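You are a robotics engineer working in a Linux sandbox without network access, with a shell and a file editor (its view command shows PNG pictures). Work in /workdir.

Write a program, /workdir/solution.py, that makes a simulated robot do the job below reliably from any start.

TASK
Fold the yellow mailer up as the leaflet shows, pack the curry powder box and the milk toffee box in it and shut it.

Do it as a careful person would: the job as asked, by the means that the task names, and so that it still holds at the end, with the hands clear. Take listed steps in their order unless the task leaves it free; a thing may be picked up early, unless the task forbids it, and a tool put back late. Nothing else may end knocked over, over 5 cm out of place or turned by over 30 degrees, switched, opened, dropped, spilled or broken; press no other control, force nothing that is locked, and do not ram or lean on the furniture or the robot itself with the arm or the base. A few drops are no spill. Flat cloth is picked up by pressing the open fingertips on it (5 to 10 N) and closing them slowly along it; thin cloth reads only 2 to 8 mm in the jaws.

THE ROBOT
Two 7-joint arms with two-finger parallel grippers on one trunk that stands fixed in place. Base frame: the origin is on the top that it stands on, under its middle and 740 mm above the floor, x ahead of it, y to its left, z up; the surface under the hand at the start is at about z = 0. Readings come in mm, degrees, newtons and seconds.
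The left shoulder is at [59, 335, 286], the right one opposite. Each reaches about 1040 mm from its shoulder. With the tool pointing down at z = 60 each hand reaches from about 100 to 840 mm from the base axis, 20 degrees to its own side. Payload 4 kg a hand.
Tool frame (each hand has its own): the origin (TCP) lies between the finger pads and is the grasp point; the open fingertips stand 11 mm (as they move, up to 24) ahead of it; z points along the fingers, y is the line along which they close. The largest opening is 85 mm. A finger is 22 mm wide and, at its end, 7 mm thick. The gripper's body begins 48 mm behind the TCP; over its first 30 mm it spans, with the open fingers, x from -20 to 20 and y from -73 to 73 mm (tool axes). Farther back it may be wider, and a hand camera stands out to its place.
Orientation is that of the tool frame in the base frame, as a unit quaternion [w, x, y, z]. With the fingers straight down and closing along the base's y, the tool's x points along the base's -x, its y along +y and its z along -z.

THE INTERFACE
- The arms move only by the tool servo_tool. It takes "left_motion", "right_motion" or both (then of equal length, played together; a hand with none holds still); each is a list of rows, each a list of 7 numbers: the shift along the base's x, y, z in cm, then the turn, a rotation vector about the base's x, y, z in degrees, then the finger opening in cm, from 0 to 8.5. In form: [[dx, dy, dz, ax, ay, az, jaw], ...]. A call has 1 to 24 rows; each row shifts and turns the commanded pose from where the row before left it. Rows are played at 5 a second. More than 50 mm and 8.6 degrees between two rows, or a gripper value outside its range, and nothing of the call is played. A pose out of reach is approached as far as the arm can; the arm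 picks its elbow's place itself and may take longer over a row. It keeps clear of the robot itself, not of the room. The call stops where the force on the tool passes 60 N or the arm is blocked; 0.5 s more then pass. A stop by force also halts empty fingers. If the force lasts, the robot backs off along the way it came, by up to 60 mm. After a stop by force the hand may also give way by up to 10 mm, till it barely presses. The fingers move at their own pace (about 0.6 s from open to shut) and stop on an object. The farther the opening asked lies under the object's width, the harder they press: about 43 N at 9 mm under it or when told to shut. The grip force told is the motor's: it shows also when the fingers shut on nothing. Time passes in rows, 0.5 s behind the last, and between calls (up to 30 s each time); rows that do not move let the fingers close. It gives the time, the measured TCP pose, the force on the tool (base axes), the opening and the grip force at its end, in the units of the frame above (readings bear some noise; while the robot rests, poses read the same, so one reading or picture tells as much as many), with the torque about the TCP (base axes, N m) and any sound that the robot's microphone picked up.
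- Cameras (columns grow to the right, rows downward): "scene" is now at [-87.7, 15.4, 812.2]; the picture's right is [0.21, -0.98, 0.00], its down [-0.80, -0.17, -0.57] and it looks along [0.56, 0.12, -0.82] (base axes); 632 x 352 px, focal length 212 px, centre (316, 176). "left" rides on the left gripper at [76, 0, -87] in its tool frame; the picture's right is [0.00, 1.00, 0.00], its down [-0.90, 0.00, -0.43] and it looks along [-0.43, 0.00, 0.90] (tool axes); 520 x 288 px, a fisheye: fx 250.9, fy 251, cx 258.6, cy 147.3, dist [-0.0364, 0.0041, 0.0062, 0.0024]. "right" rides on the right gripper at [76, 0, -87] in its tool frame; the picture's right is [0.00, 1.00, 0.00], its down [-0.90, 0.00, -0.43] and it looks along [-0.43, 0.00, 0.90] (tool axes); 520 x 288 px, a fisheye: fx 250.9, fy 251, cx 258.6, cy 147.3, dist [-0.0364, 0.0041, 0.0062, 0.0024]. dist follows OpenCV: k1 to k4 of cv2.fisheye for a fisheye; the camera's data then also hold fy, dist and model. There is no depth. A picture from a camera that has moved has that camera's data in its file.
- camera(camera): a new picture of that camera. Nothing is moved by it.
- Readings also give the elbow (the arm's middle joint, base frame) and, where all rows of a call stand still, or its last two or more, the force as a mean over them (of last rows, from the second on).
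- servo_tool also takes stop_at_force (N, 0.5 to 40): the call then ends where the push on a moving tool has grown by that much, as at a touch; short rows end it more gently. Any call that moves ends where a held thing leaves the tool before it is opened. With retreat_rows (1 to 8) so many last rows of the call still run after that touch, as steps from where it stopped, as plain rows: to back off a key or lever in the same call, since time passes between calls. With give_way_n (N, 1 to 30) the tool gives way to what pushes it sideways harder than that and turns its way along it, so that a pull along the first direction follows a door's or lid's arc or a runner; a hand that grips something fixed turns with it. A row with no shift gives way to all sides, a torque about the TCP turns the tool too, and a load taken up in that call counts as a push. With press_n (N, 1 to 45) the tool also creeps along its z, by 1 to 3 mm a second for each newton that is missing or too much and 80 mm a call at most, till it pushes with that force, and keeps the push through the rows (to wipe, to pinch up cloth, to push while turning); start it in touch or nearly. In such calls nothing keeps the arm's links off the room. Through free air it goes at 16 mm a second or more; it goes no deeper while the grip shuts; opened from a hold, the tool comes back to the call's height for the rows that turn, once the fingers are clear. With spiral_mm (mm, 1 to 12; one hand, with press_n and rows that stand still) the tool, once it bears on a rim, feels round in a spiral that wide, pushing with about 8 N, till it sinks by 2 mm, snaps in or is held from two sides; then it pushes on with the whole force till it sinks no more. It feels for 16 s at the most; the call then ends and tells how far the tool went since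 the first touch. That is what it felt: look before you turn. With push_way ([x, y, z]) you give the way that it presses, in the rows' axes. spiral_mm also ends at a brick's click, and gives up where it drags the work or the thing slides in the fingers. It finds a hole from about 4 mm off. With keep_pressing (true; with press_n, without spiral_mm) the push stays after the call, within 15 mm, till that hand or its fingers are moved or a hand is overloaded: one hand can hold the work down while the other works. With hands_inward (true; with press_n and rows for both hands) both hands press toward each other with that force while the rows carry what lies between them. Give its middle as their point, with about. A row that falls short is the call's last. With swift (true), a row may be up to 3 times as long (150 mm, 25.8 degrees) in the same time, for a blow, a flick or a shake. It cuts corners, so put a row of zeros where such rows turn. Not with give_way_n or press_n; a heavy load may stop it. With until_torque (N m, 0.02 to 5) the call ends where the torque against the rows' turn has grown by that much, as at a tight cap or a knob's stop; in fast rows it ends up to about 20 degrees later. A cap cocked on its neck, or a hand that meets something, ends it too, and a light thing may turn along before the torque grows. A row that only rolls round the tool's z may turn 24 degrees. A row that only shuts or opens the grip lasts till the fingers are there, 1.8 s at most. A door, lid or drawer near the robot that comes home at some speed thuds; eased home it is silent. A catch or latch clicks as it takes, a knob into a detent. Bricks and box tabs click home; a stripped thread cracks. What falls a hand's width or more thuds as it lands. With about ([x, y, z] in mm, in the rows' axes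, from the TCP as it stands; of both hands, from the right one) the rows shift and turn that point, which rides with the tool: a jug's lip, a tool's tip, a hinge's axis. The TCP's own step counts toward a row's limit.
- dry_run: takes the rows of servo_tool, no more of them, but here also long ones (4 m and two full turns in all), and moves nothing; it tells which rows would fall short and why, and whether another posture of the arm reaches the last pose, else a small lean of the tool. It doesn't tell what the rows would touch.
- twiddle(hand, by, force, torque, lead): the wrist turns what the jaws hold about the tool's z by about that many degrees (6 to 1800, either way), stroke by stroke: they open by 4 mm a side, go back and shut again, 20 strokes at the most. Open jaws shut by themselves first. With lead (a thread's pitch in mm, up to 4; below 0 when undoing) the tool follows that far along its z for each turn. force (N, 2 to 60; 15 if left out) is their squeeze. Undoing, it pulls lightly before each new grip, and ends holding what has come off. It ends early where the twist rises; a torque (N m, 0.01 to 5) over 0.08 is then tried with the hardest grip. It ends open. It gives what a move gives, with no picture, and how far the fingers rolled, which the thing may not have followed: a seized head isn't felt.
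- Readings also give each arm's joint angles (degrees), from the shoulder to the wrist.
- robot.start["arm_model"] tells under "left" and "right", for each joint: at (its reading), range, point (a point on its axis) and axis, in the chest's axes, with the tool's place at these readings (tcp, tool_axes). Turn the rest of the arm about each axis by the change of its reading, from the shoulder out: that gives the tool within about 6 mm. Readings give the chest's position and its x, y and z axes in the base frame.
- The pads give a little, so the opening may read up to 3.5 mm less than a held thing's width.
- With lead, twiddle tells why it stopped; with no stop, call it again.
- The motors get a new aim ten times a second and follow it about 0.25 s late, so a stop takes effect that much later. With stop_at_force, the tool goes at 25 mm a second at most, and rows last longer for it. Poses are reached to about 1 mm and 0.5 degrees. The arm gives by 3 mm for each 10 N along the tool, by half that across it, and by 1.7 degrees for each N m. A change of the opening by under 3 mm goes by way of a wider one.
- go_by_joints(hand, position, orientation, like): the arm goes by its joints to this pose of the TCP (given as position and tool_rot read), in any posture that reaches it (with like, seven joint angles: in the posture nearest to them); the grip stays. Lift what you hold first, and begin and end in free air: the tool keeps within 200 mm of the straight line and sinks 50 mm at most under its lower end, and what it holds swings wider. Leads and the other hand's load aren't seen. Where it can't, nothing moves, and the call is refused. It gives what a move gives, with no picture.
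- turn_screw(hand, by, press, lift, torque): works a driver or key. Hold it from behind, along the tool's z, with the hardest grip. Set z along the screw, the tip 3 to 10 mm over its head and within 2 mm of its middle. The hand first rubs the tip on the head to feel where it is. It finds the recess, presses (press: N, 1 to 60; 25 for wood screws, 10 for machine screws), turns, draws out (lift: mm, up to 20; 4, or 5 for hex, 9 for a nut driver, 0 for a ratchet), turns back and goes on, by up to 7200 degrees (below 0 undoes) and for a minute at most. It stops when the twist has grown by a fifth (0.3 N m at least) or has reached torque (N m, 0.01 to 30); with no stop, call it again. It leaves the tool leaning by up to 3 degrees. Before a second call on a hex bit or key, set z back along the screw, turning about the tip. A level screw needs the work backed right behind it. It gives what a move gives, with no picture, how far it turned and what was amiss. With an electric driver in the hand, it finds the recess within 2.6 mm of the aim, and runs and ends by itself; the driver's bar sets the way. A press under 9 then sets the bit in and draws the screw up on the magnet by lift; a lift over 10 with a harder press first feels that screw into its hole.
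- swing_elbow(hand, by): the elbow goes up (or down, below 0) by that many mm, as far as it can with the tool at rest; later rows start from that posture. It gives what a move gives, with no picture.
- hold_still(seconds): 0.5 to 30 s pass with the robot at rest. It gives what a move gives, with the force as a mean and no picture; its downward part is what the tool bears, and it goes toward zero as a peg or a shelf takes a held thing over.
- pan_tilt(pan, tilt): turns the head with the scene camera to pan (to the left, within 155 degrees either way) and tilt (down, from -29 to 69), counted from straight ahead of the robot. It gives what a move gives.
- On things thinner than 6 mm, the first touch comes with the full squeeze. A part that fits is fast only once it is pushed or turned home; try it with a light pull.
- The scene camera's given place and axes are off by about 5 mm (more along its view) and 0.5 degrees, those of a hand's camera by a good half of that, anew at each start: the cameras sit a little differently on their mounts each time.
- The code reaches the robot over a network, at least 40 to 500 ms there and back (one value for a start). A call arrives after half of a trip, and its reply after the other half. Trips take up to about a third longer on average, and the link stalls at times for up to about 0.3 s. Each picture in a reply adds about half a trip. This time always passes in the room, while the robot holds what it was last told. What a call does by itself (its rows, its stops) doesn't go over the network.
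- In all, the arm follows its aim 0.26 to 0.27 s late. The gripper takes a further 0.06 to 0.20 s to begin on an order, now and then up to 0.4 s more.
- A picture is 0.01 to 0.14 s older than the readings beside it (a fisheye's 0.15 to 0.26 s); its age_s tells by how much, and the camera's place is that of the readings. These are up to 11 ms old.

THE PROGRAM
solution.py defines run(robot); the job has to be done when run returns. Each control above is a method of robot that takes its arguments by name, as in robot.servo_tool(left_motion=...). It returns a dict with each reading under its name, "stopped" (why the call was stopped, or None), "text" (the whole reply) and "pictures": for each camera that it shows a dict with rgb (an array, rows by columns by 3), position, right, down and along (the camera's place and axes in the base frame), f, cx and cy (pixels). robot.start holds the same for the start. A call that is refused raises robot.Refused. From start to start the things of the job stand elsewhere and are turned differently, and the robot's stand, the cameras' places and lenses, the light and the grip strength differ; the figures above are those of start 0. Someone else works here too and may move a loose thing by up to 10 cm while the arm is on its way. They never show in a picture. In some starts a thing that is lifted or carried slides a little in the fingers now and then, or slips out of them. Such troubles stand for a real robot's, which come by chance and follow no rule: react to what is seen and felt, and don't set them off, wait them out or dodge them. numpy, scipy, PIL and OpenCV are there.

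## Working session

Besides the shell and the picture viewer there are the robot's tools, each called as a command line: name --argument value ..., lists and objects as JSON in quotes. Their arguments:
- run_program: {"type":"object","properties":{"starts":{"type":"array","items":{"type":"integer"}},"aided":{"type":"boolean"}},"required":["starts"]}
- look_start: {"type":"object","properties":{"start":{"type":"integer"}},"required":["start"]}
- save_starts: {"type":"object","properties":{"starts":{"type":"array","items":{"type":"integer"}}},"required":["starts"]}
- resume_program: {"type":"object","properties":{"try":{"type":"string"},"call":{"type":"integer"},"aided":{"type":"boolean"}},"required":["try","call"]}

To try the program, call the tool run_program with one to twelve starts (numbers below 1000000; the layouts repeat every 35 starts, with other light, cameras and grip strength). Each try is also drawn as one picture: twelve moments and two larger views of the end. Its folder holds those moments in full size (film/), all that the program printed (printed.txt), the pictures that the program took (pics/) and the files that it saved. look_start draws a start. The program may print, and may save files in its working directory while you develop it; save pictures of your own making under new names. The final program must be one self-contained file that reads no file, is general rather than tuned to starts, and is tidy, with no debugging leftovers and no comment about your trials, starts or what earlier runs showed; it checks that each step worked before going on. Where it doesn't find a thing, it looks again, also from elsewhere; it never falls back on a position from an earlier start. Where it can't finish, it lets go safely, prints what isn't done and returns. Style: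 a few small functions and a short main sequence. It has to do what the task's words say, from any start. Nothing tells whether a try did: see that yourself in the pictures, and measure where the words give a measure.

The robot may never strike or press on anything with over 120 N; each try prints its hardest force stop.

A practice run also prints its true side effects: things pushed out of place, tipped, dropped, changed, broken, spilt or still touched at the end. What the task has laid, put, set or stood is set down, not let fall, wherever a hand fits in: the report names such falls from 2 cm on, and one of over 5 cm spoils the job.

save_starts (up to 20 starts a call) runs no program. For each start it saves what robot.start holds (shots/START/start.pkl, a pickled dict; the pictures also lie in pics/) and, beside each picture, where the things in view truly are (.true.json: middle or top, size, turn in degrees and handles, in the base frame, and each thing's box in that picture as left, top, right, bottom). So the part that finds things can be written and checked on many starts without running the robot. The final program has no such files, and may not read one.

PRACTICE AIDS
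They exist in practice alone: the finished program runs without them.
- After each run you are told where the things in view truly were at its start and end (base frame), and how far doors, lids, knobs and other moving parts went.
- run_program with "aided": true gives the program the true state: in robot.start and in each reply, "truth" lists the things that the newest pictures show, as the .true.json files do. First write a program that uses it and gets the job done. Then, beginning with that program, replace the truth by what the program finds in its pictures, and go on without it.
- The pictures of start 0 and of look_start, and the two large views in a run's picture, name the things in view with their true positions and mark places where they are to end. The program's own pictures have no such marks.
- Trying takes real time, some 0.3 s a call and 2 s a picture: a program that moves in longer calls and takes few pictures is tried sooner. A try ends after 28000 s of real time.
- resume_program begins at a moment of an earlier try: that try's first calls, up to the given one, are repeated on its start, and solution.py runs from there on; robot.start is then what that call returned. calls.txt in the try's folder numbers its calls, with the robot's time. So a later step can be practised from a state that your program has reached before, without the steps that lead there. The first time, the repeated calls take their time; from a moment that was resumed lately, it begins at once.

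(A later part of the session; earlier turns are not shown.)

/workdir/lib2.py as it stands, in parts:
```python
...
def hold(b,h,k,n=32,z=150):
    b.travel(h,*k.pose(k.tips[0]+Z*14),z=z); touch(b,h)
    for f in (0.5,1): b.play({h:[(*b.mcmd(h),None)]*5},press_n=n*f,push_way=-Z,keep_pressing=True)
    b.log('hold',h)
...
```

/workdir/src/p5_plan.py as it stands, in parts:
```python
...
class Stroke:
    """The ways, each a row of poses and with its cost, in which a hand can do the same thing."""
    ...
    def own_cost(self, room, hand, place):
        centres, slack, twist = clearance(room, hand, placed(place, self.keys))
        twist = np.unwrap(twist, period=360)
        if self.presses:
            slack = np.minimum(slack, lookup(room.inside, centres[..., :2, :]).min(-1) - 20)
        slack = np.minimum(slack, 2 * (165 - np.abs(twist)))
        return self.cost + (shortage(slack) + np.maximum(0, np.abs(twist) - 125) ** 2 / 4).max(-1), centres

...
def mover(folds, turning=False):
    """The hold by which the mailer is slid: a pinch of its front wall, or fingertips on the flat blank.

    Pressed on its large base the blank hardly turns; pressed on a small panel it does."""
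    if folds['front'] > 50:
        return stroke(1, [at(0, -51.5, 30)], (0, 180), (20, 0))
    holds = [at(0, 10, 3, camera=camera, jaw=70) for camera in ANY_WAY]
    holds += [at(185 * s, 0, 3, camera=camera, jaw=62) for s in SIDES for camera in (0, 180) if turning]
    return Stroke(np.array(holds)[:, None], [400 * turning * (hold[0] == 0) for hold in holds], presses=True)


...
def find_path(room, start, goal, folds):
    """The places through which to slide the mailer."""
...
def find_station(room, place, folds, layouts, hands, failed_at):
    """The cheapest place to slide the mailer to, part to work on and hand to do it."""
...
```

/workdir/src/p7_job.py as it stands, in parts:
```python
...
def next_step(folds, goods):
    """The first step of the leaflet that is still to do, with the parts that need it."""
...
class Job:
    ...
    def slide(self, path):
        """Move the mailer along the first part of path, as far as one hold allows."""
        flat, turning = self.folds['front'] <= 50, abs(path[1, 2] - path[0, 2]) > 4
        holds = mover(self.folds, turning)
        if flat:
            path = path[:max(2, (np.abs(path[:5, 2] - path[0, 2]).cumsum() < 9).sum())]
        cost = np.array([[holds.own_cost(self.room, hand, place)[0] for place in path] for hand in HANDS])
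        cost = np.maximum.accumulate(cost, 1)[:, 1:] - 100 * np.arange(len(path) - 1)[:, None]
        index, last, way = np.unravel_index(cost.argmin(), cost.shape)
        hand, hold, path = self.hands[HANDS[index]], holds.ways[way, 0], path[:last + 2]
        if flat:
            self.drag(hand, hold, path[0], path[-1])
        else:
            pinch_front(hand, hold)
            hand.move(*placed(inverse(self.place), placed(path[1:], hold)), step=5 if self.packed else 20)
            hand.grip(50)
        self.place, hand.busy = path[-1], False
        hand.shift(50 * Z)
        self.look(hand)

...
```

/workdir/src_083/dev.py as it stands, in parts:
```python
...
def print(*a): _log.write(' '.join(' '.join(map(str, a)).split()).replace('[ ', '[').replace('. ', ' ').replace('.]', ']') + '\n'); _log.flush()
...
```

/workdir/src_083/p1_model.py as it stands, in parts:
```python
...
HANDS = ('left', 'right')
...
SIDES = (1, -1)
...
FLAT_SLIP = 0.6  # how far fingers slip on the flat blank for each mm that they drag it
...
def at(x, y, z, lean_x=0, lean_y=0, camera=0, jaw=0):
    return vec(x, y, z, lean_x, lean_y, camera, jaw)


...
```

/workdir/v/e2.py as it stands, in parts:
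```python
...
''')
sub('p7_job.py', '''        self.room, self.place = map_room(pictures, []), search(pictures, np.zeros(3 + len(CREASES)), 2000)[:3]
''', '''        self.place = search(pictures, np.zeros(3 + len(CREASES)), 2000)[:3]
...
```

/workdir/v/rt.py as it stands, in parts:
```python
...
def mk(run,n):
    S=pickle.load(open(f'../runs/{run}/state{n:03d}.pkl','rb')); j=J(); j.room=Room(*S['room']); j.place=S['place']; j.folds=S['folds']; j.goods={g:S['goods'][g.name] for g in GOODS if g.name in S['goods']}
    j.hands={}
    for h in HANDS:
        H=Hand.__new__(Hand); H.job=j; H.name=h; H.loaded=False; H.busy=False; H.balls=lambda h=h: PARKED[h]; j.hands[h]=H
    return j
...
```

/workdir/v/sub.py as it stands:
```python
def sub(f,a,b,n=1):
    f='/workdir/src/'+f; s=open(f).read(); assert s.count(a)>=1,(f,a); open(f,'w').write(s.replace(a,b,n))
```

```bash
cd /workdir && cat runs/082_start15/log.txt | cut -c1-170 | head -70; grep -E "LOOK| AT " runs/079_start19/log.txt | cut -c1-110 | head -50
```

```text
2 park L[506 260 384] f[-1 -0 -1] | m[92 -134 -90 0]
8 look_round |
10 look_round |
12 look_round |
16 travel R[431 201 343][8 -13 35] | m[6 -5 0 0]
31 LOOK [92 -132 -90] | v3 s0.90 7s e(1.7,-0.3,0.2)
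SURVEY [92 -132 -90] [228 151 66] [199 -299 55] [230 150 -115] [201 -301 -126]
36 GOOD curry [230 151 66] M [-284 136] moved 1 e(-0.7,-0.9)
40 pick_up R[-284 136 12] f[-0 0 -1] |
42 pick_up R[-283 137 14] f[0 1 -0] j52.8 |
43 put_aside R[-405 136 17] f[-0 -1 -1] j52.8 |
44 touch R[-404 136 3] f[-1 -1 0] j52.8 |
46 release R[-402 136 50] f[-0 -1 -0] j61.4 |
57 GOOD milk [200 -303 54] M [170 109] moved 4 e(1.9,0.8)
60 pick_up L[168 109 14] f[0 0 0] |
62 pick_up L[170 108 16] f[-0 -1 -1] j48.0 |
63 put_aside L[-312 196 18] f[-0 0 -2] j48.0 |
64 touch L[-312 197 4] f[-1 -1 0] j48.0 |
66 release L[-314 197 51] f[-0 -1 -1] j55.1 |
refused go_by_joints it found no way there; nothing moved
refused go_by_joints it found no way there; nothing moved
refused go_by_joints it found no way there; nothing moved
refused go_by_joints it found no way there; nothing moved
refused go_by_joints it found no way there; nothing moved
folding the front wall: the left hand fell short: there is no free way
72 let_go L[-182 -1 38] f[1 -0 1] j61.9 |
73 let_go L[-182 -1 85] f[1 0 -0] j61.9 |
83 LOOK [92 -132 -90] | v1 s0.83 4s e(1.6,-0.4,0.2)
refused go_by_joints it found no way there; nothing moved
refused go_by_joints it found no way there; nothing moved
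refused go_by_joints it found no way there; nothing moved
refused go_by_joints it found no way there; nothing moved
refused go_by_joints it found no way there; nothing moved
folding the front wall: the left hand fell short: there is no free way
93 let_go L[-202 13 53] f[1 -0 1] j62.0 |
94 let_go L[-202 13 86] f[0 0 0] j62.0 |
104 LOOK [92 -132 -90] | v1 s0.84 3s e(1.7,-0.3,0.2)
109 GOOD curry [228 270 66] M [-403 135] moved 2 e(-0.2,-0.7)
113 pick_up R[-403 136 12] f[-0 -0 -1] |
115 pick_up R[-401 135 16] f[1 -0 0] j53.3 |
116 put_aside R[-377 407 15] f[1 0 -1] j53.3 |
117 touch R[-376 407 3] f[-0 0 1] j53.3 |
119 release R[-375 407 48] f[-0 -0 -0] j61.3 |
128 GOOD milk [334 166 33] M [-299 240] moved 46 e(-2.7,-4.8)
137 GOOD milk [334 161 34] M [-294 240] moved 4 e(-0.1,-1.1)
141 pick_up R[-292 236 17] f[-1 -1 -0] |
143 pick_up R[-294 240 20] f[-0 -0 -1] j51.5 |
144 put_aside R[256 228 21] f[-4 -0 4] j50.8 | m[7 -48 -12 0]
145 touch R[256 227 21] f[-1 -1 0] j50.8 |
147 release R[255 228 69] f[-1 0 0] j55.8 |
refused go_by_joints it found no way there; nothing moved
refused go_by_joints it found no way there; nothing moved
refused go_by_joints it found no way there; nothing moved
refused go_by_joints it found no way there; nothing moved
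refused go_by_joints it found no way there; nothing moved
folding the front wall: the left hand fell short: there is no free way
166 LOOK [44 -138 -102] | v1 s0.88 26s e(1.0,0.0,-0.0)
END cpu 138
56 LOOK [87 178 -76]
70 LOOK [86 199 -74]
84 LOOK [87 199 -74]
98 LOOK [87 199 -74]
112 LOOK [87 200 -74]
126 LOOK [87 200 -74]
141 LOOK [87 200 -74]
155 LOOK [87 200 -74]
169 LOOK [87 200 -74]
183 LOOK [87 200 -74]
197 LOOK [87 200 -74]
211 LOOK [87 200 -74]
226 LOOK [87 200 -74]
240 LOOK [87 200 -74]
254 LOOK [87 200 -74]
268 LOOK [87 200 -74]
282 LOOK [87 200 -74]
296 LOOK [87 200 -74]
310 LOOK [87 200 -74]
324 LOOK [87 200 -74]
338 LOOK [87 201 -74]
352 LOOK [87 201 -74]
366 LOOK [87 201 -74]
380 LOOK [87 201 -74]
394 LOOK [87 201 -74]
412 LOOK [87 201 -74]
431 LOOK [88 201 -73]
445 LOOK [88 201 -73]
459 LOOK [89 201 -73]
473 LOOK [89 201 -73]
487 LOOK [89 201 -73]
501 LOOK [90 201 -73]
521 LOOK [92 201 -59]
536 LOOK [110 174 -40]
554 LOOK [107 182 -29]
568 LOOK [108 185 -13]
583 LOOK [132 182 3]
596 LOOK [132 182 4]
608 LOOK [132 183 4]
622 LOOK [130 182 5]
636 LOOK [129 184 17]
650 LOOK [154 203 36]
663 LOOK [166 220 40]
677 LOOK [173 228 42]
692 LOOK [175 230 43]
706 LOOK [183 235 45]
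720 LOOK [183 235 45]
734 LOOK [183 234 45]
748 LOOK [183 235 45]
762 LOOK [183 235 46]
```

```bash
cd /workdir && sed -n 1,45p runs/079_start19/log.txt | cut -c1-130; cat v/room.py; ls runs/079_start19/ runs/079_start19/film | head -40
```

```text
1 park L[354 566 380] f[-0 -0 -0] | m[83 163 -78 0]
8 true_survey |
10 true_survey |
12 true_survey |
16 travel L[-417 256 236][-4 -0 149] | m[0 0 0 0]
23 pick_up L[-211 252 13] f[-1 -0 1] |
25 pick_up L[-210 251 15] f[1 -0 0] j53.1 |
26 put_aside L[-245 509 17] f[-0 0 -0] j53.1 |
27 touch L[-246 509 4] f[-0 0 0] j53.1 |
29 release L[-246 509 51] f[1 -0 0] j62.6 |
39 touch R[7 9 3] f[1 -0 1] j70.6 |
41 drag R[-25 14 3] f[0 -1 3] j70.6 | m[-14 7 2 0]
42 slide R[-3 11 52] f[1 0 -0] j69.9 | m[6 1 -13 0]
56 LOOK [87 178 -76]
61 touch R[9 9 3] f[0 1 2] j70.1 |
63 drag R[-35 12 3] f[4 -0 11] j71.5 | m[-21 4 2 0]
64 slide R[-10 13 19] f[-1 1 2] j70.0 | m[5 1 -11 0]
70 LOOK [86 199 -74]
75 touch R[2 11 3] f[-0 -0 1] j70.3 |
77 drag R[-8 6 3] f[4 -3 13] j71.5 |
78 slide R[-3 10 19] f[-1 0 3] j69.9 | m[5 2 -11 0]
84 LOOK [87 199 -74]
89 touch R[2 10 3] f[-1 1 1] j70.5 |
91 drag R[-8 6 3] f[2 -1 12] j71.7 |
92 slide R[-4 10 18] f[-2 0 4] j70.3 | m[5 2 -11 0]
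98 LOOK [87 199 -74]
103 touch R[2 11 3] f[-0 -0 1] j70.6 |
105 drag R[-8 6 3] f[4 -1 13] j72.0 |
106 slide R[-3 9 24] f[0 0 2] j69.7 | m[4 2 -11 0]
112 LOOK [87 200 -74]
117 touch R[1 11 3] f[-1 1 2] j70.4 |
119 drag R[-8 6 3] f[2 -0 12] j71.4 |
120 slide R[-3 10 23] f[-0 -1 1] j69.8 | m[4 2 -11 0]
126 LOOK [87 200 -74]
131 touch R[2 11 3] f[1 -1 0] j70.6 |
133 drag R[-8 6 3] f[3 -1 13] j71.7 |
134 slide R[-3 11 17] f[-2 1 3] j70.0 | m[4 2 -11 0]
141 LOOK [87 200 -74]
146 touch R[1 11 3] f[0 0 1] j70.3 |
148 drag R[-8 6 3] f[4 -2 13] j71.5 |
149 slide R[-4 10 13] f[-1 1 1] j70.7 | m[4 2 -11 0]
155 LOOK [87 200 -74]
160 touch R[2 11 3] f[-1 -0 0] j70.5 |
162 drag R[-8 6 3] f[3 -0 12] j71.6 |
163 slide R[-3 10 19] f[-1 1 2] j70.3 | m[4 2 -11 0]
from ev import *
def roomim(run,i=-1):
    fs=sorted(glob.glob(f'../runs/{run}/state*'),key=lambda f:int(f.split('state')[1][:-4])); S=pickle.load(open(fs[i],'rb')); table,h=S['room']
    im=np.zeros(h.shape+(3,),np.uint8); im[table]=(90,120,150); im[h>0]=np.c_[60+h[h>0]*.6,0*h[h>0],255-h[h>0]*.8]
    k=4; im=cv2.resize(im,None,fx=k,fy=k,interpolation=cv2.INTER_NEAREST)
    def px(p): return (int((p[1]-CORNER[1])/CELL*k+k/2),int((p[0]-CORNER[0])/CELL*k+k/2))
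    for q in placed(S['place'],card_rim(S['folds'])): cv2.circle(im,px(q),1,(0,255,255),-1)
    for g,p in S['goods'].items(): cv2.circle(im,px(p),14,(0,255,0),2)
    for n,t in S['T'].items():
        if 'mailer' not in n and 'centre' in t: cv2.circle(im,px(t['centre']),3,(255,255,255),-1)
    return im[::-1,::-1],S
if __name__=='__main__':
    im,S=roomim(sys.argv[1]); print({n:t['centre'] for n,t in S['T'].items() if 'mailer' not in n and t['centre'][1]>300})
    f=cv2.imread(f'../runs/{sys.argv[1]}/film.png'); ps=sorted(glob.glob(f'../runs/{sys.argv[1]}/pics/*scene.png')); a=np.vstack([cv2.imread(p) for p in (ps[3],ps[-2])])
    cv2.imwrite('a.png',np.hstack([np.vstack([im,np.zeros((704-im.shape[0],im.shape[1],3),np.uint8)]),a]))
runs/079_start19/:
calls.txt
film
film.png
good019.pkl
log.txt
look0056.pkl
look0070.pkl
look0084.pkl
look0098.pkl
look0112.pkl
look0126.pkl
look0141.pkl
look0155.pkl
look0169.pkl
look0183.pkl
look0197.pkl
look0211.pkl
look0226.pkl
look0240.pkl
look0254.pkl
look0268.pkl
look0282.pkl
look0296.pkl
look0310.pkl
look0324.pkl
look0338.pkl
look0352.pkl
look0366.pkl
look0380.pkl
look0394.pkl
look0412.pkl
look0431.pkl
look0445.pkl
look0459.pkl
look0473.pkl
look0487.pkl
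look0501.pkl
look0521.pkl
look0536.pkl
```

look_start --start 19

```text
time: 0.0
left_position: [420.4, 465.3, 287.3]
left_tool_rot: [0.0, 0.0, 1.0, 0.0]
left_ft_force: [-0.1, -0.1, -0.6]
left_ft_torque: [0.0, 0.01, 0.01]
left_opening: 85.3
left_grip_force: 0.0
left_joint angles: [18.9, 14.9, 50.8, 98.0, -12.1, 72.8, -145.5]
left_elbow: [171.1, 302.7, 691.9]
right_position: [374.8, 33.2, 307.8]
right_tool_rot: [0.0, 0.0, 1.0, 0.0]
right_ft_force: [-0.2, 0.5, 0.8]
right_ft_torque: [0.01, -0.01, 0.0]
right_opening: 85.3
right_grip_force: 0.0
right_joint angles: [50.2, 23.9, 2.0, 75.8, -0.8, 80.3, 131.8]
right_elbow: [172.4, -203.4, 668.3]
chest position: [0.1, -0.1, 285.8]
chest axes: [[1.0, -0.0002, 0.0], [0.0002, 1.0, 0.0], [0.0, 0.0, 1.0]]
head pan, tilt: [-9.9, 68.8]
pictures: runs/085_start19/pics/000_scene.png, runs/085_start19/pics/000_right.png, runs/085_start19/pics/000_left.png
```

```bash
cd /workdir/v && python - <<'E'
import cv2,numpy as np,glob
ims=[cv2.imread(f) for f in sorted(glob.glob('../runs/079_start19/film/*'))]
print([i.shape for i in ims], sorted(glob.glob('../runs/079_start19/film/*')))
a=cv2.imread('../runs/085_start19/pics/000_scene.png'); print(a.shape)
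h=400
sel=[a,ims[0],ims[3],ims[7]]
sel=[cv2.resize(i,(int(i.shape[1]*h/i.shape[0]),h)) for i in sel]
w=max(i.shape[1] for i in sel)
sel=[np.pad(i,((0,0),(0,w-i.shape[1]),(0,0))) for i in sel]
cv2.imwrite('a.png',np.vstack([np.hstack(sel[:2]),np.hstack(sel[2:])]))
E
```

```text
[(400, 640, 3), (400, 640, 3), (400, 640, 3), (400, 640, 3), (400, 640, 3), (400, 640, 3), (400, 640, 3), (400, 640, 3), (400, 640, 3), (400, 640, 3), (400, 640, 3), (400, 640, 3)] ['../runs/079_start19/film/00_0s.png', '../runs/079_start19/film/01_624s.png', '../runs/079_start19/film/02_1367s.png', '../runs/079_start19/film/03_1751s.png', '../runs/079_start19/film/04_2063s.png', '../runs/079_start19/film/05_2366s.png', '../runs/079_start19/film/06_2755s.png', '../runs/079_start19/film/07_2910s.png', '../runs/079_start19/film/08_3132s.png', '../runs/079_start19/film/09_3321s.png', '../runs/079_start19/film/10_3456s.png', '../runs/079_start19/film/11_3563s.png']
(352, 632, 3)
```

View /workdir/v/a.png

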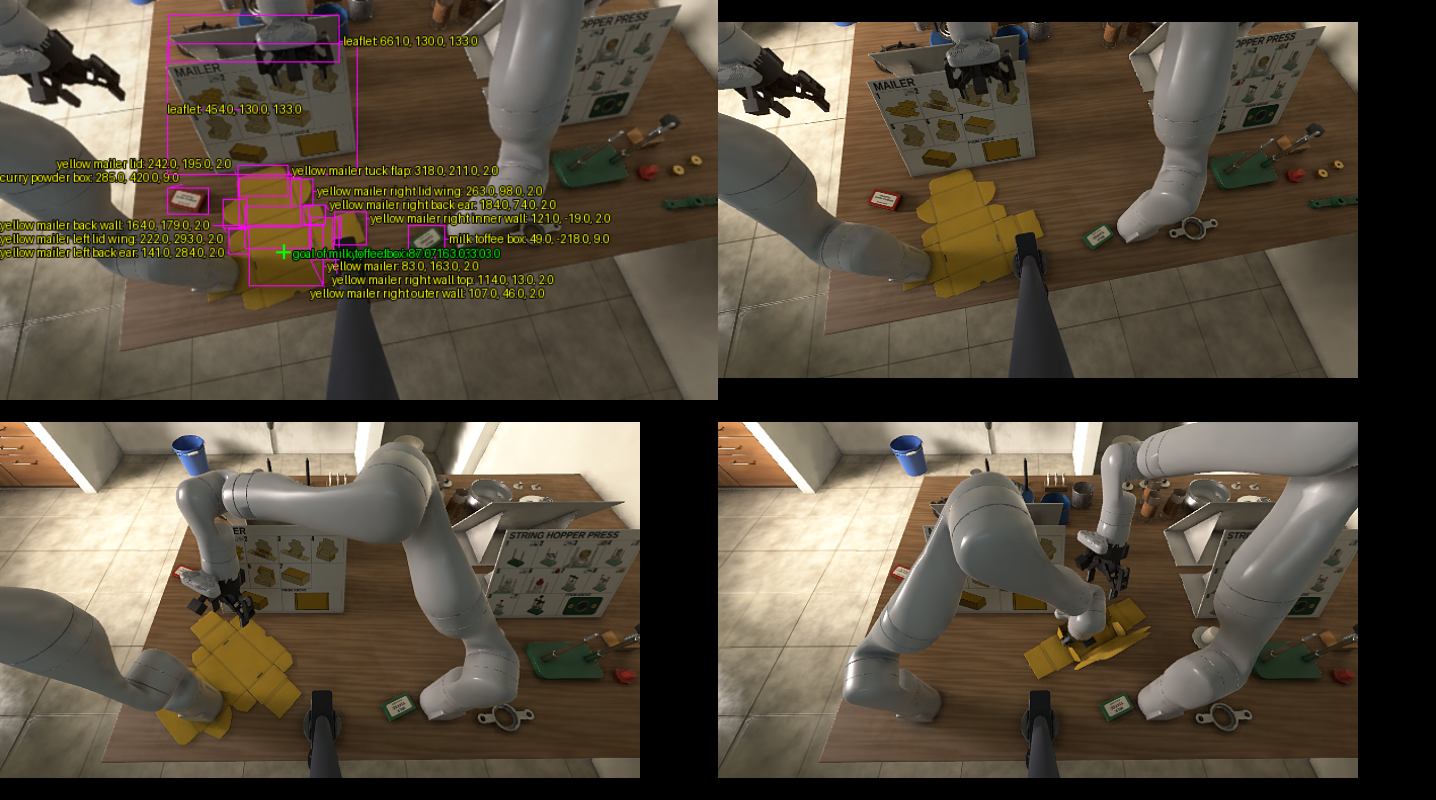

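```bash
cd /workdir/v && python - <<'E'
from sub import sub
sub('p7_job.py', """        cost = np.array([[holds.own_cost(self.room, hand, place)[0] for place in path] for hand in HANDS])
        cost = np.maximum.accumulate(cost, 1)[:, 1:] - 100 * np.arange(len(path) - 1)[:, None]
""", """        lead = (path - path[0]) * FLAT_SLIP / 2 * flat
        cost = np.max([[[holds.own_cost(self.room, hand, place)[0] for place in places] for hand in HANDS]
                       for places in (path[0] - lead, path + lead)], 0)
        cost = np.maximum.accumulate(cost, 1)[:, 1:] - 100 * np.arange(len(path) - 1)[:, None]
""")
E
cd /workdir && ./b.sh False && cd v && cat > c.py <<'E'
from rt import *
run,n=sys.argv[1],int(sys.argv[2]); j=mk(run,n)
step=next_step(j.folds,j.goods); st=find_station(j.room,j.place,j.folds,{p:step.layout(p,j.folds) for p in step.parts},HANDS,[]); b.print(j.place,st)
path=find_path(j.room,j.place,st.place,j.folds); b.print(path)
while len(path)>1:
    turning=abs(path[1,2]-path[0,2])>4; holds=mover(j.folds,turning); full=path
    path = path[:max(2, (np.abs(path[:5, 2] - path[0, 2]).cumsum() < 9).sum())]
    lead = (path - path[0]) * FLAT_SLIP / 2
    cost = np.max([[[holds.own_cost(j.room, hand, place)[0] for place in places] for hand in HANDS] for places in (path[0] - lead, path + lead)], 0)
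    cost = np.maximum.accumulate(cost, 1)[:, 1:] - 100 * np.arange(len(path) - 1)[:, None]
    index, last, way = np.unravel_index(cost.argmin(), cost.shape)
    b.print(path[0],'->',path[last+1],HANDS[index],holds.ways[way,0],round(cost.min()))
    path=full[last+1:]
E
ls ../runs/082_start15/state* ../runs/079_start19/state* | head -8; python c.py 082_start15 31; python c.py 079_start19 $(ls ../runs/079_start19/ | grep state | head -1 | tr -dc 0-9 | sed 's/^0*//')
```

```text
../runs/079_start19/state015.pkl
../runs/079_start19/state1057.pkl
../runs/079_start19/state1071.pkl
../runs/079_start19/state1112.pkl
../runs/079_start19/state1126.pkl
../runs/079_start19/state1162.pkl
../runs/079_start19/state1199.pkl
../runs/079_start19/state1213.pkl
[  92. -132.  -90.] Station(cost=np.float64(524.674061733348), place=array([  72., -132., -315.]), part=1, worker='left')
[[  92. -132.  -90.]
 [  72. -132.  -75.]
 [  72. -132.  -60.]
 [  72. -132.  -45.]
 [  72. -132.  -30.]
 [  72. -132.  -15.]
 [  72. -132.   -0.]
 [  72. -132.   15.]
 [  72. -132.   30.]
 [  72. -132.   45.]]
[  92. -132.  -90.] -> [  72. -132.  -75.] left [ 0. 10.  3.  0.  0.  0. 70.] 400
[  72. -132.  -75.] -> [  72. -132.  -60.] left [ 0. 10.  3.  0.  0.  0. 70.] 400
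[  72. -132.  -60.] -> [  72. -132.  -45.] left [ 0. 10.  3.  0.  0.  0. 70.] 400
[  72. -132.  -45.] -> [  72. -132.  -30.] left [185.   0.   3.   0.   0.   0.  62.] 288
[  72. -132.  -30.] -> [  72. -132.  -15.] left [185.   0.   3.   0.   0.   0.  62.] 2
[  72. -132.  -15.] -> [  72. -132.   -0.] left [185.   0.   3.   0.   0. 180.  62.] 5
[  72. -132.   -0.] -> [  72. -132.   15.] left [185.   0.   3.   0.   0. 180.  62.] 0
[  72. -132.   15.] -> [  72. -132.   30.] left [185.   0.   3.   0.   0.   0.  62.] 0
[  72. -132.   30.] -> [  72. -132.   45.] left [185.   0.   3.   0.   0. 180.  62.] 0
[ 83. 163. -78.] Station(cost=np.float64(645.7171071338324), place=array([  43.,  183., -333.]), part=1, worker='right')
[[ 83. 163. -78.]
 [ 83. 183. -63.]
 [103. 183. -48.]
 [ 83. 183. -33.]
 [ 83. 163. -18.]
 [ 83. 163.  -3.]
 [ 83. 163.  12.]
 [ 63. 183.  27.]
 [ 43. 183.  27.]]
[ 83. 163. -78.] -> [ 83. 183. -63.] right [ 0. 10.  3.  0.  0. 45. 70.] 401
[ 83. 183. -63.] -> [103. 183. -48.] left [185.   0.   3.   0.   0.   0.  62.] 242
[103. 183. -48.] -> [ 83. 183. -33.] left [185.   0.   3.   0.   0.   0.  62.] 0
[ 83. 183. -33.] -> [ 83. 163. -18.] right [185.   0.   3.   0.   0. 180.  62.] 0
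[ 83. 163. -18.] -> [ 83. 163.  -3.] right [185.   0.   3.   0.   0. 180.  62.] 0
[ 83. 163.  -3.] -> [ 83. 163.  12.] right [185.   0.   3.   0.   0. 180.  62.] 1
[ 83. 163.  12.] -> [ 63. 183.  27.] right [185.   0.   3.   0.   0. 180.  62.] 36
[ 63. 183.  27.] -> [ 43. 183.  27.] right [ 0. 10.  3.  0.  0.  0. 70.] 1585
```

```bash
cd /workdir/v && python - <<'E'
from sub import sub
sub('p5_plan.py', """    holds += [at(185 * s, 0, 3, camera=camera, jaw=62) for s in SIDES for camera in (0, 180) if turning]
    return Stroke(np.array(holds)[:, None], [400 * turning * (hold[0] == 0) for hold in holds], presses=True)""",
"""    holds += [at(x * s, y, 3, camera=camera, jaw=62) for x, y in ((185, 0), (93, 160)) for s in SIDES for camera in (0, 180)
              if turning]
    return Stroke(np.array(holds)[:, None], [1500 * turning * (hold[0] == 0) for hold in holds], presses=True)""")
E
cd /workdir && ./b.sh False && cd v && python c.py 082_start15 31; python c.py 079_start19 15
```

```text
[  92. -132.  -90.] Station(cost=np.float64(524.674061733348), place=array([  72., -132., -315.]), part=1, worker='left')
[[  92. -132.  -90.]
 [  72. -132.  -75.]
 [  72. -132.  -60.]
 [  72. -132.  -45.]
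 [  72. -132.  -30.]
 [  72. -132.  -15.]
 [  72. -132.   -0.]
 [  72. -132.   15.]
 [  72. -132.   30.]
 [  72. -132.   45.]]
[  92. -132.  -90.] -> [  72. -132.  -75.] left [ 93. 160.   3.   0.   0.   0.  62.] 0
[  72. -132.  -75.] -> [  72. -132.  -60.] left [ 93. 160.   3.   0.   0.   0.  62.] 0
[  72. -132.  -60.] -> [  72. -132.  -45.] left [ 93. 160.   3.   0.   0.   0.  62.] 0
[  72. -132.  -45.] -> [  72. -132.  -30.] left [ 93. 160.   3.   0.   0.   0.  62.] 0
[  72. -132.  -30.] -> [  72. -132.  -15.] left [ 93. 160.   3.   0.   0.   0.  62.] 0
[  72. -132.  -15.] -> [  72. -132.   -0.] left [ 93. 160.   3.   0.   0.   0.  62.] 0
[  72. -132.   -0.] -> [  72. -132.   15.] left [185.   0.   3.   0.   0. 180.  62.] 0
[  72. -132.   15.] -> [  72. -132.   30.] left [185.   0.   3.   0.   0.   0.  62.] 0
[  72. -132.   30.] -> [  72. -132.   45.] left [185.   0.   3.   0.   0. 180.  62.] 0
[ 83. 163. -78.] Station(cost=np.float64(645.7171071338324), place=array([  43.,  183., -333.]), part=1, worker='right')
[[ 83. 163. -78.]
 [ 83. 183. -63.]
 [103. 183. -48.]
 [ 83. 183. -33.]
 [ 83. 163. -18.]
 [ 83. 163.  -3.]
 [ 83. 163.  12.]
 [ 63. 183.  27.]
 [ 43. 183.  27.]]
[ 83. 163. -78.] -> [ 83. 183. -63.] right [ 93. 160.   3.   0.   0. 180.  62.] 0
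[ 83. 183. -63.] -> [103. 183. -48.] right [ 93. 160.   3.   0.   0. 180.  62.] 0
[103. 183. -48.] -> [ 83. 183. -33.] left [185.   0.   3.   0.   0.   0.  62.] 0
[ 83. 183. -33.] -> [ 83. 163. -18.] right [185.   0.   3.   0.   0. 180.  62.] 0
[ 83. 163. -18.] -> [ 83. 163.  -3.] right [185.   0.   3.   0.   0. 180.  62.] 0
[ 83. 163.  -3.] -> [ 83. 163.  12.] right [185.   0.   3.   0.   0. 180.  62.] 1
[ 83. 163.  12.] -> [ 63. 183.  27.] right [185.   0.   3.   0.   0. 180.  62.] 36
[ 63. 183.  27.] -> [ 43. 183.  27.] right [ 0. 10.  3.  0.  0.  0. 70.] 1585
```

run_program --starts '[0,4,22,15,19,33,23,2,3,11,25,31]' --aided true

```text
start 0: the program ran to its end; ended at 2771 s after 1168 calls; force stops 0; side effects: none; picture: runs/086_start0/film.png
truly, at the start (base frame, mm): yellow mailer middle [608.0, 417.0, 2.0], turned 174.0 degrees; curry powder box middle [795.0, 200.0, 9.0], turned -25.0 degrees; yellow mailer inside top [607.0, 413.0, 3.0], turned 174.0 degrees; milk toffee box middle [302.0, 297.0, 9.0], turned -159.0 degrees; stove tank middle [530.0, -425.0, 101.0], turned 0.0 degrees; heat shield middle [325.0, -340.0, 46.0], turned 0.0 degrees; yellow mailer right inner wall middle [423.0, 438.0, 2.0], turned to 0.0 degrees (shut 90.0, open 0.0); yellow mailer right wall top middle [456.0, 434.0, 2.0], turned to 0.0 degrees (shut 90.0, open 0.0); yellow mailer right front ear middle [510.0, 509.0, 2.0], turned to -0.0 degrees (shut 90.0, open 0.0); leaflet middle [530.0, -162.0, 133.0], turned 0.0 degrees; yellow mailer right outer wall middle [489.0, 430.0, 2.0], turned to -0.0 degrees (shut 90.0, open 0.0); yellow mailer right back ear middle [492.0, 349.0, 2.0], turned to -0.0 degrees (shut 90.0, open 0.0); yellow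 mailer front wall middle [617.0, 499.0, 2.0], turned to 0.0 degrees (shut 90.0, open 0.0); pan support middle [798.0, -403.0, 11.0], turned 10.0 degrees; wide pierced sleeve middle [195.0, -455.0, 38.0], turned 0.0 degrees
truly, at the end (base frame, mm): yellow mailer middle [367.0, 279.0, 2.0], turned -119.0 degrees; curry powder box middle [345.0, 243.0, 12.0], turned -30.0 degrees; yellow mailer inside top [370.0, 277.0, 3.0], turned -119.0 degrees; milk toffee box middle [386.0, 308.0, 12.0], turned 152.0 degrees; yellow mailer tuck flap middle [380.0, 271.0, 184.0], turned to -1.2 degrees (shut 90.0, open 0.0); yellow mailer left lid wing middle [440.0, 350.0, 109.0], turned to 16.8 degrees (shut 90.0, open 0.0); yellow mailer left wall top middle [408.0, 353.0, 62.0], turned to 93.7 degrees (shut 90.0, open 0.0); yellow mailer lid middle [399.0, 261.0, 111.0], turned to 15.0 degrees (shut 90.0, open 0.0); yellow mailer front wall middle [321.0, 303.0, 32.0], turned to 89.8 degrees (shut 90.0, open 0.0); yellow mailer left outer wall middle [409.0, 356.0, 32.0], turned to 89.6 degrees (shut 90.0, open 0.0); yellow mailer left inner wall middle [406.0, 350.0, 32.0], turned to 85.7 degrees (shut 90.0, open 0.0); yellow mailer right wall top middle [326.0, 204.0, 63.0], turned to 88.9 degrees (shut 90.0, open 0.0); yellow mailer right lid wing middle [351.0, 174.0, 111.0], turned to 0.0 degrees (shut 90.0, open 0.0); yellow mailer back wall middle [411.0, 254.0, 32.0], turned to 91.1 degrees (shut 90.0, open 0.0); yellow mailer right inner wall middle [327.0, 207.0, 33.0], turned to 90.5 degrees (shut 90.0, open 0.0); yellow mailer right outer wall middle [324.0, 201.0, 32.0], turned to 89.5 degrees (shut 90.0, open 0.0)
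truly, parts that move: yellow mailer right inner wall turns from 90 (shut) to 0 (open) degrees: 0 at the start, 0 to 138.3 on the way, 90.5 at the end; yellow mailer right wall top turns from 90 (shut) to 0 (open) degrees: 0 at the start, 0 to 92.1 on the way, 88.9 at the end; yellow mailer right front ear turns from 90 (shut) to 0 (open) degrees: -0 at the start, -76.1 to 165.8 on the way, 89.4 at the end; yellow mailer right outer wall turns from 90 (shut) to 0 (open) degrees: -0 at the start, -0 to 90.5 on the way, 89.5 at the end; yellow mailer right back ear turns from 90 (shut) to 0 (open) degrees: -0 at the start, -32.5 to 170.5 on the way, 89.5 at the end; yellow mailer front wall turns from 90 (shut) to 0 (open) degrees: 0 at the start, 0 to 160.5 on the way, 89.8 at the end; yellow mailer left front ear turns from 90 (shut) to 0 (open) degrees: -0 at the start, -76.1 to 158.5 on the way, 89.4 at the end; yellow mailer back wall turns from 90 (shut) to 0 (open) degrees: 0.1 at the start, 0 to 149.8 on the way, 91.1 at the end

start 4: the program ran to its end; ended at 3226 s after 1308 calls; force stops 0; side effects: none; picture: runs/086_start4/film.png
truly, at the start (base frame, mm): yellow mailer middle [536.0, 469.0, 2.0], turned -149.0 degrees; curry powder box middle [910.0, 434.0, 9.0], turned 114.0 degrees; yellow mailer inside top [538.0, 466.0, 3.0], turned -149.0 degrees; milk toffee box middle [228.0, 349.0, 9.0], turned 129.0 degrees; leaflet middle [530.0, 46.0, 133.0], turned 180.0 degrees; yellow mailer front wall middle [493.0, 539.0, 2.0], turned to 0.0 degrees (shut 90.0, open 0.0); yellow mailer right front ear middle [402.0, 482.0, 2.0], turned to -0.0 degrees (shut 90.0, open 0.0); yellow mailer left front ear middle [586.0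, 594.0, 2.0], turned to -0.0 degrees (shut 90.0, open 0.0); leaflet middle [530.0, -162.0, 133.0], turned 0.0 degrees; yellow mailer right outer wall middle [434.0, 407.0, 2.0], turned to -0.0 degrees (shut 90.0, open 0.0); yellow mailer right wall top middle [405.0, 390.0, 2.0], turned to -0.0 degrees (shut 90.0, open 0.0); yellow mailer left outer wall middle [637.0, 531.0, 2.0], turned to -0.0 degrees (shut 90.0, open 0.0); yellow mailer right inner wall middle [377.0, 373.0, 2.0], turned to -0.0 degrees (shut 90.0, open 0.0); yellow mailer left wall top middle [666.0, 549.0, 2.0], turned to -0.0 degrees (shut 90.0, open 0.0); yellow mailer back wall middle [578.0, 399.0, 2.0], turned to -0.0 degrees (shut 90.0, open 0.0); yellow mailer left inner wall middle [694.0, 566.0, 2.0], turned to -0.0 degrees (shut 90.0, open 0.0)
truly, at the end (base frame, mm): wide pierced sleeve middle [195.0, -455.0, 38.0], turned 0.0 degrees
truly, parts that move: yellow mailer front wall turns from 90 (shut) to 0 (open) degrees: 0 at the start, 0 to 161.4 on the way, 89.1 at the end; yellow mailer right front ear turns from 90 (shut) to 0 (open) degrees: -0 at the start, -78.8 to 172 on the way, 89.4 at the end; yellow mailer left front ear turns from 90 (shut) to 0 (open) degrees: -0 at the start, -78.8 to 169 on the way, 89.4 at the end; yellow mailer right outer wall turns from 90 (shut) to 0 (open) degrees: -0 at the start, -0 to 90.5 on the way, 89.5 at the end; yellow mailer right wall top turns from 90 (shut) to 0 (open) degrees: -0 at the start, -0.8 to 92.4 on the way, 88.2 at the end; yellow mailer left outer wall turns from 90 (shut) to 0 (open) degrees: -0 at the start, -0.2 to 90.5 on the way, 89.5 at the end; yellow mailer right inner wall turns from 90 (shut) to 0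 (open) degrees: -0 at the start, -0 to 136.2 on the way, 91.1 at the end; yellow mailer left wall top turns from 90 (shut) to 0 (open) degrees: -0 at the start, -0 to 95.3 on the way, 89.6 at the end

start 22: the program ran to its end; ended at 2951 s after 1308 calls; force stops 1, the hardest at 60 N; side effects: none; picture: runs/086_start22/film.png
truly, at the start (base frame, mm): yellow mailer middle [504.0, 444.0, 2.0], turned -170.0 degrees; curry powder box middle [847.0, 288.0, 9.0], turned 12.0 degrees; yellow mailer inside top [504.0, 440.0, 3.0], turned -170.0 degrees; milk toffee box middle [271.0, 282.0, 9.0], turned -29.0 degrees; leaflet middle [530.0, 46.0, 133.0], turned 180.0 degrees; yellow mailer right outer wall middle [386.0, 424.0, 2.0], turned to -0.0 degrees (shut 90.0, open 0.0); yellow mailer right front ear middle [384.0, 505.0, 2.0], turned to -0.0 degrees (shut 90.0, open 0.0); yellow mailer right wall top middle [353.0, 418.0, 2.0], turned to -0.0 degrees (shut 90.0, open 0.0); yellow mailer right inner wall middle [321.0, 413.0, 2.0], turned to -0.0 degrees (shut 90.0, open 0.0); yellow mailer right back ear middle [411.0, 346.0, 2.0], turned to 0.0 degrees (shut 90.0, open 0.0); yellow mailer front wall middle [490.0, 524.0, 2.0], turned to 0.0 degrees (shut 90.0, open 0.0); leaflet middle [530.0, -162.0, 133.0], turned 0.0 degrees; yellow mailer back wall middle [518.0, 363.0, 2.0], turned to -0.0 degrees (shut 90.0, open 0.0); yellow mailer right lid wing middle [433.0, 267.0, 2.0], turned to 0.0 degrees (shut 90.0, open 0.0); yellow mailer left front ear middle [596.0, 541.0, 2.0], turned to -0.0 degrees (shut 90.0, open 0.0); yellow mailer lid middle [531.0, 283.0, 2.0], turned to -0.0 degrees (shut 90.0, open 0.0)
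truly, at the end (base frame, mm): yellow mailer middle [357.0, 368.0, 2.0], turned 42.0 degrees; curry powder box middle [383.0, 395.0, 12.0], turned -49.0 degrees; yellow mailer inside top [354.0, 371.0, 3.0], turned 42.0 degrees; milk toffee box middle [324.0, 348.0, 12.0], turned -48.0 degrees; yellow mailer tuck flap middle [322.0, 407.0, 182.0], turned to 43.6 degrees (shut 90.0, open 0.0); yellow mailer left lid wing middle [266.0, 344.0, 114.0], turned to 72.5 degrees (shut 90.0, open 0.0); yellow mailer lid middle [313.0, 416.0, 112.0], turned to 2.1 degrees (shut 90.0, open 0.0); yellow mailer right lid wing middle [385.0, 450.0, 114.0], turned to 92.5 degrees (shut 90.0, open 0.0); yellow mailer left wall top middle [294.0, 311.0, 63.0], turned to 84.4 degrees (shut 90.0, open 0.0); yellow mailer left inner wall middle [296.0, 313.0, 34.0], turned to 94.9 degrees (shut 90.0, open 0.0); yellow mailer left outer wall middle [291.0, 308.0, 32.0], turned to 89.6 degrees (shut 90.0, open 0.0); yellow mailer right wall top middle [420.0, 425.0, 63.0], turned to 79.4 degrees (shut 90.0, open 0.0); yellow mailer front wall middle [391.0, 330.0, 32.0], turned to 90.1 degrees (shut 90.0, open 0.0); yellow mailer back wall middle [319.0, 409.0, 32.0], turned to 82.5 degrees (shut 90.0, open 0.0); yellow mailer right inner wall middle [417.0, 423.0, 34.0], turned to 99.8 degrees (shut 90.0, open 0.0); leaflet middle [530.0, 46.0, 133.0], turned 180.0 degrees
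truly, parts that move: yellow mailer right outer wall turns from 90 (shut) to 0 (open) degrees: -0 at the start, -0.9 to 90.5 on the way, 89.6 at the end; yellow mailer right front ear turns from 90 (shut) to 0 (open) degrees: -0 at the start, -78.1 to 172 on the way, 89.5 at the end; yellow mailer right wall top turns from 90 (shut) to 0 (open) degrees: -0 at the start, -0.2 to 82.9 on the way, 79.4 at the end; yellow mailer right inner wall turns from 90 (shut) to 0 (open) degrees: -0 at the start, -0 to 136.6 on the way, 99.8 at the end; yellow mailer right back ear turns from 90 (shut) to 0 (open) degrees: 0 at the start, -28.5 to 168.7 on the way, 89.4 at the end; yellow mailer front wall turns from 90 (shut) to 0 (open) degrees: 0 at the start, 0 to 161.1 on the way, 90.1 at the end; yellow mailer back wall turns from 90 (shut) to 0 (open) degrees: -0 at the start, -0 to 148.7 on the way, 82.5 at the end; yellow mailer right lid wing turns from 90 (shut) to 0 (open) degrees: 0 at the start, 0 to 161.9 on the way, 92.5 at the end

start 15: the program ran to its end; ended at 2155 s after 950 calls; force stops 0; side effects: none; picture: runs/086_start15/film.png
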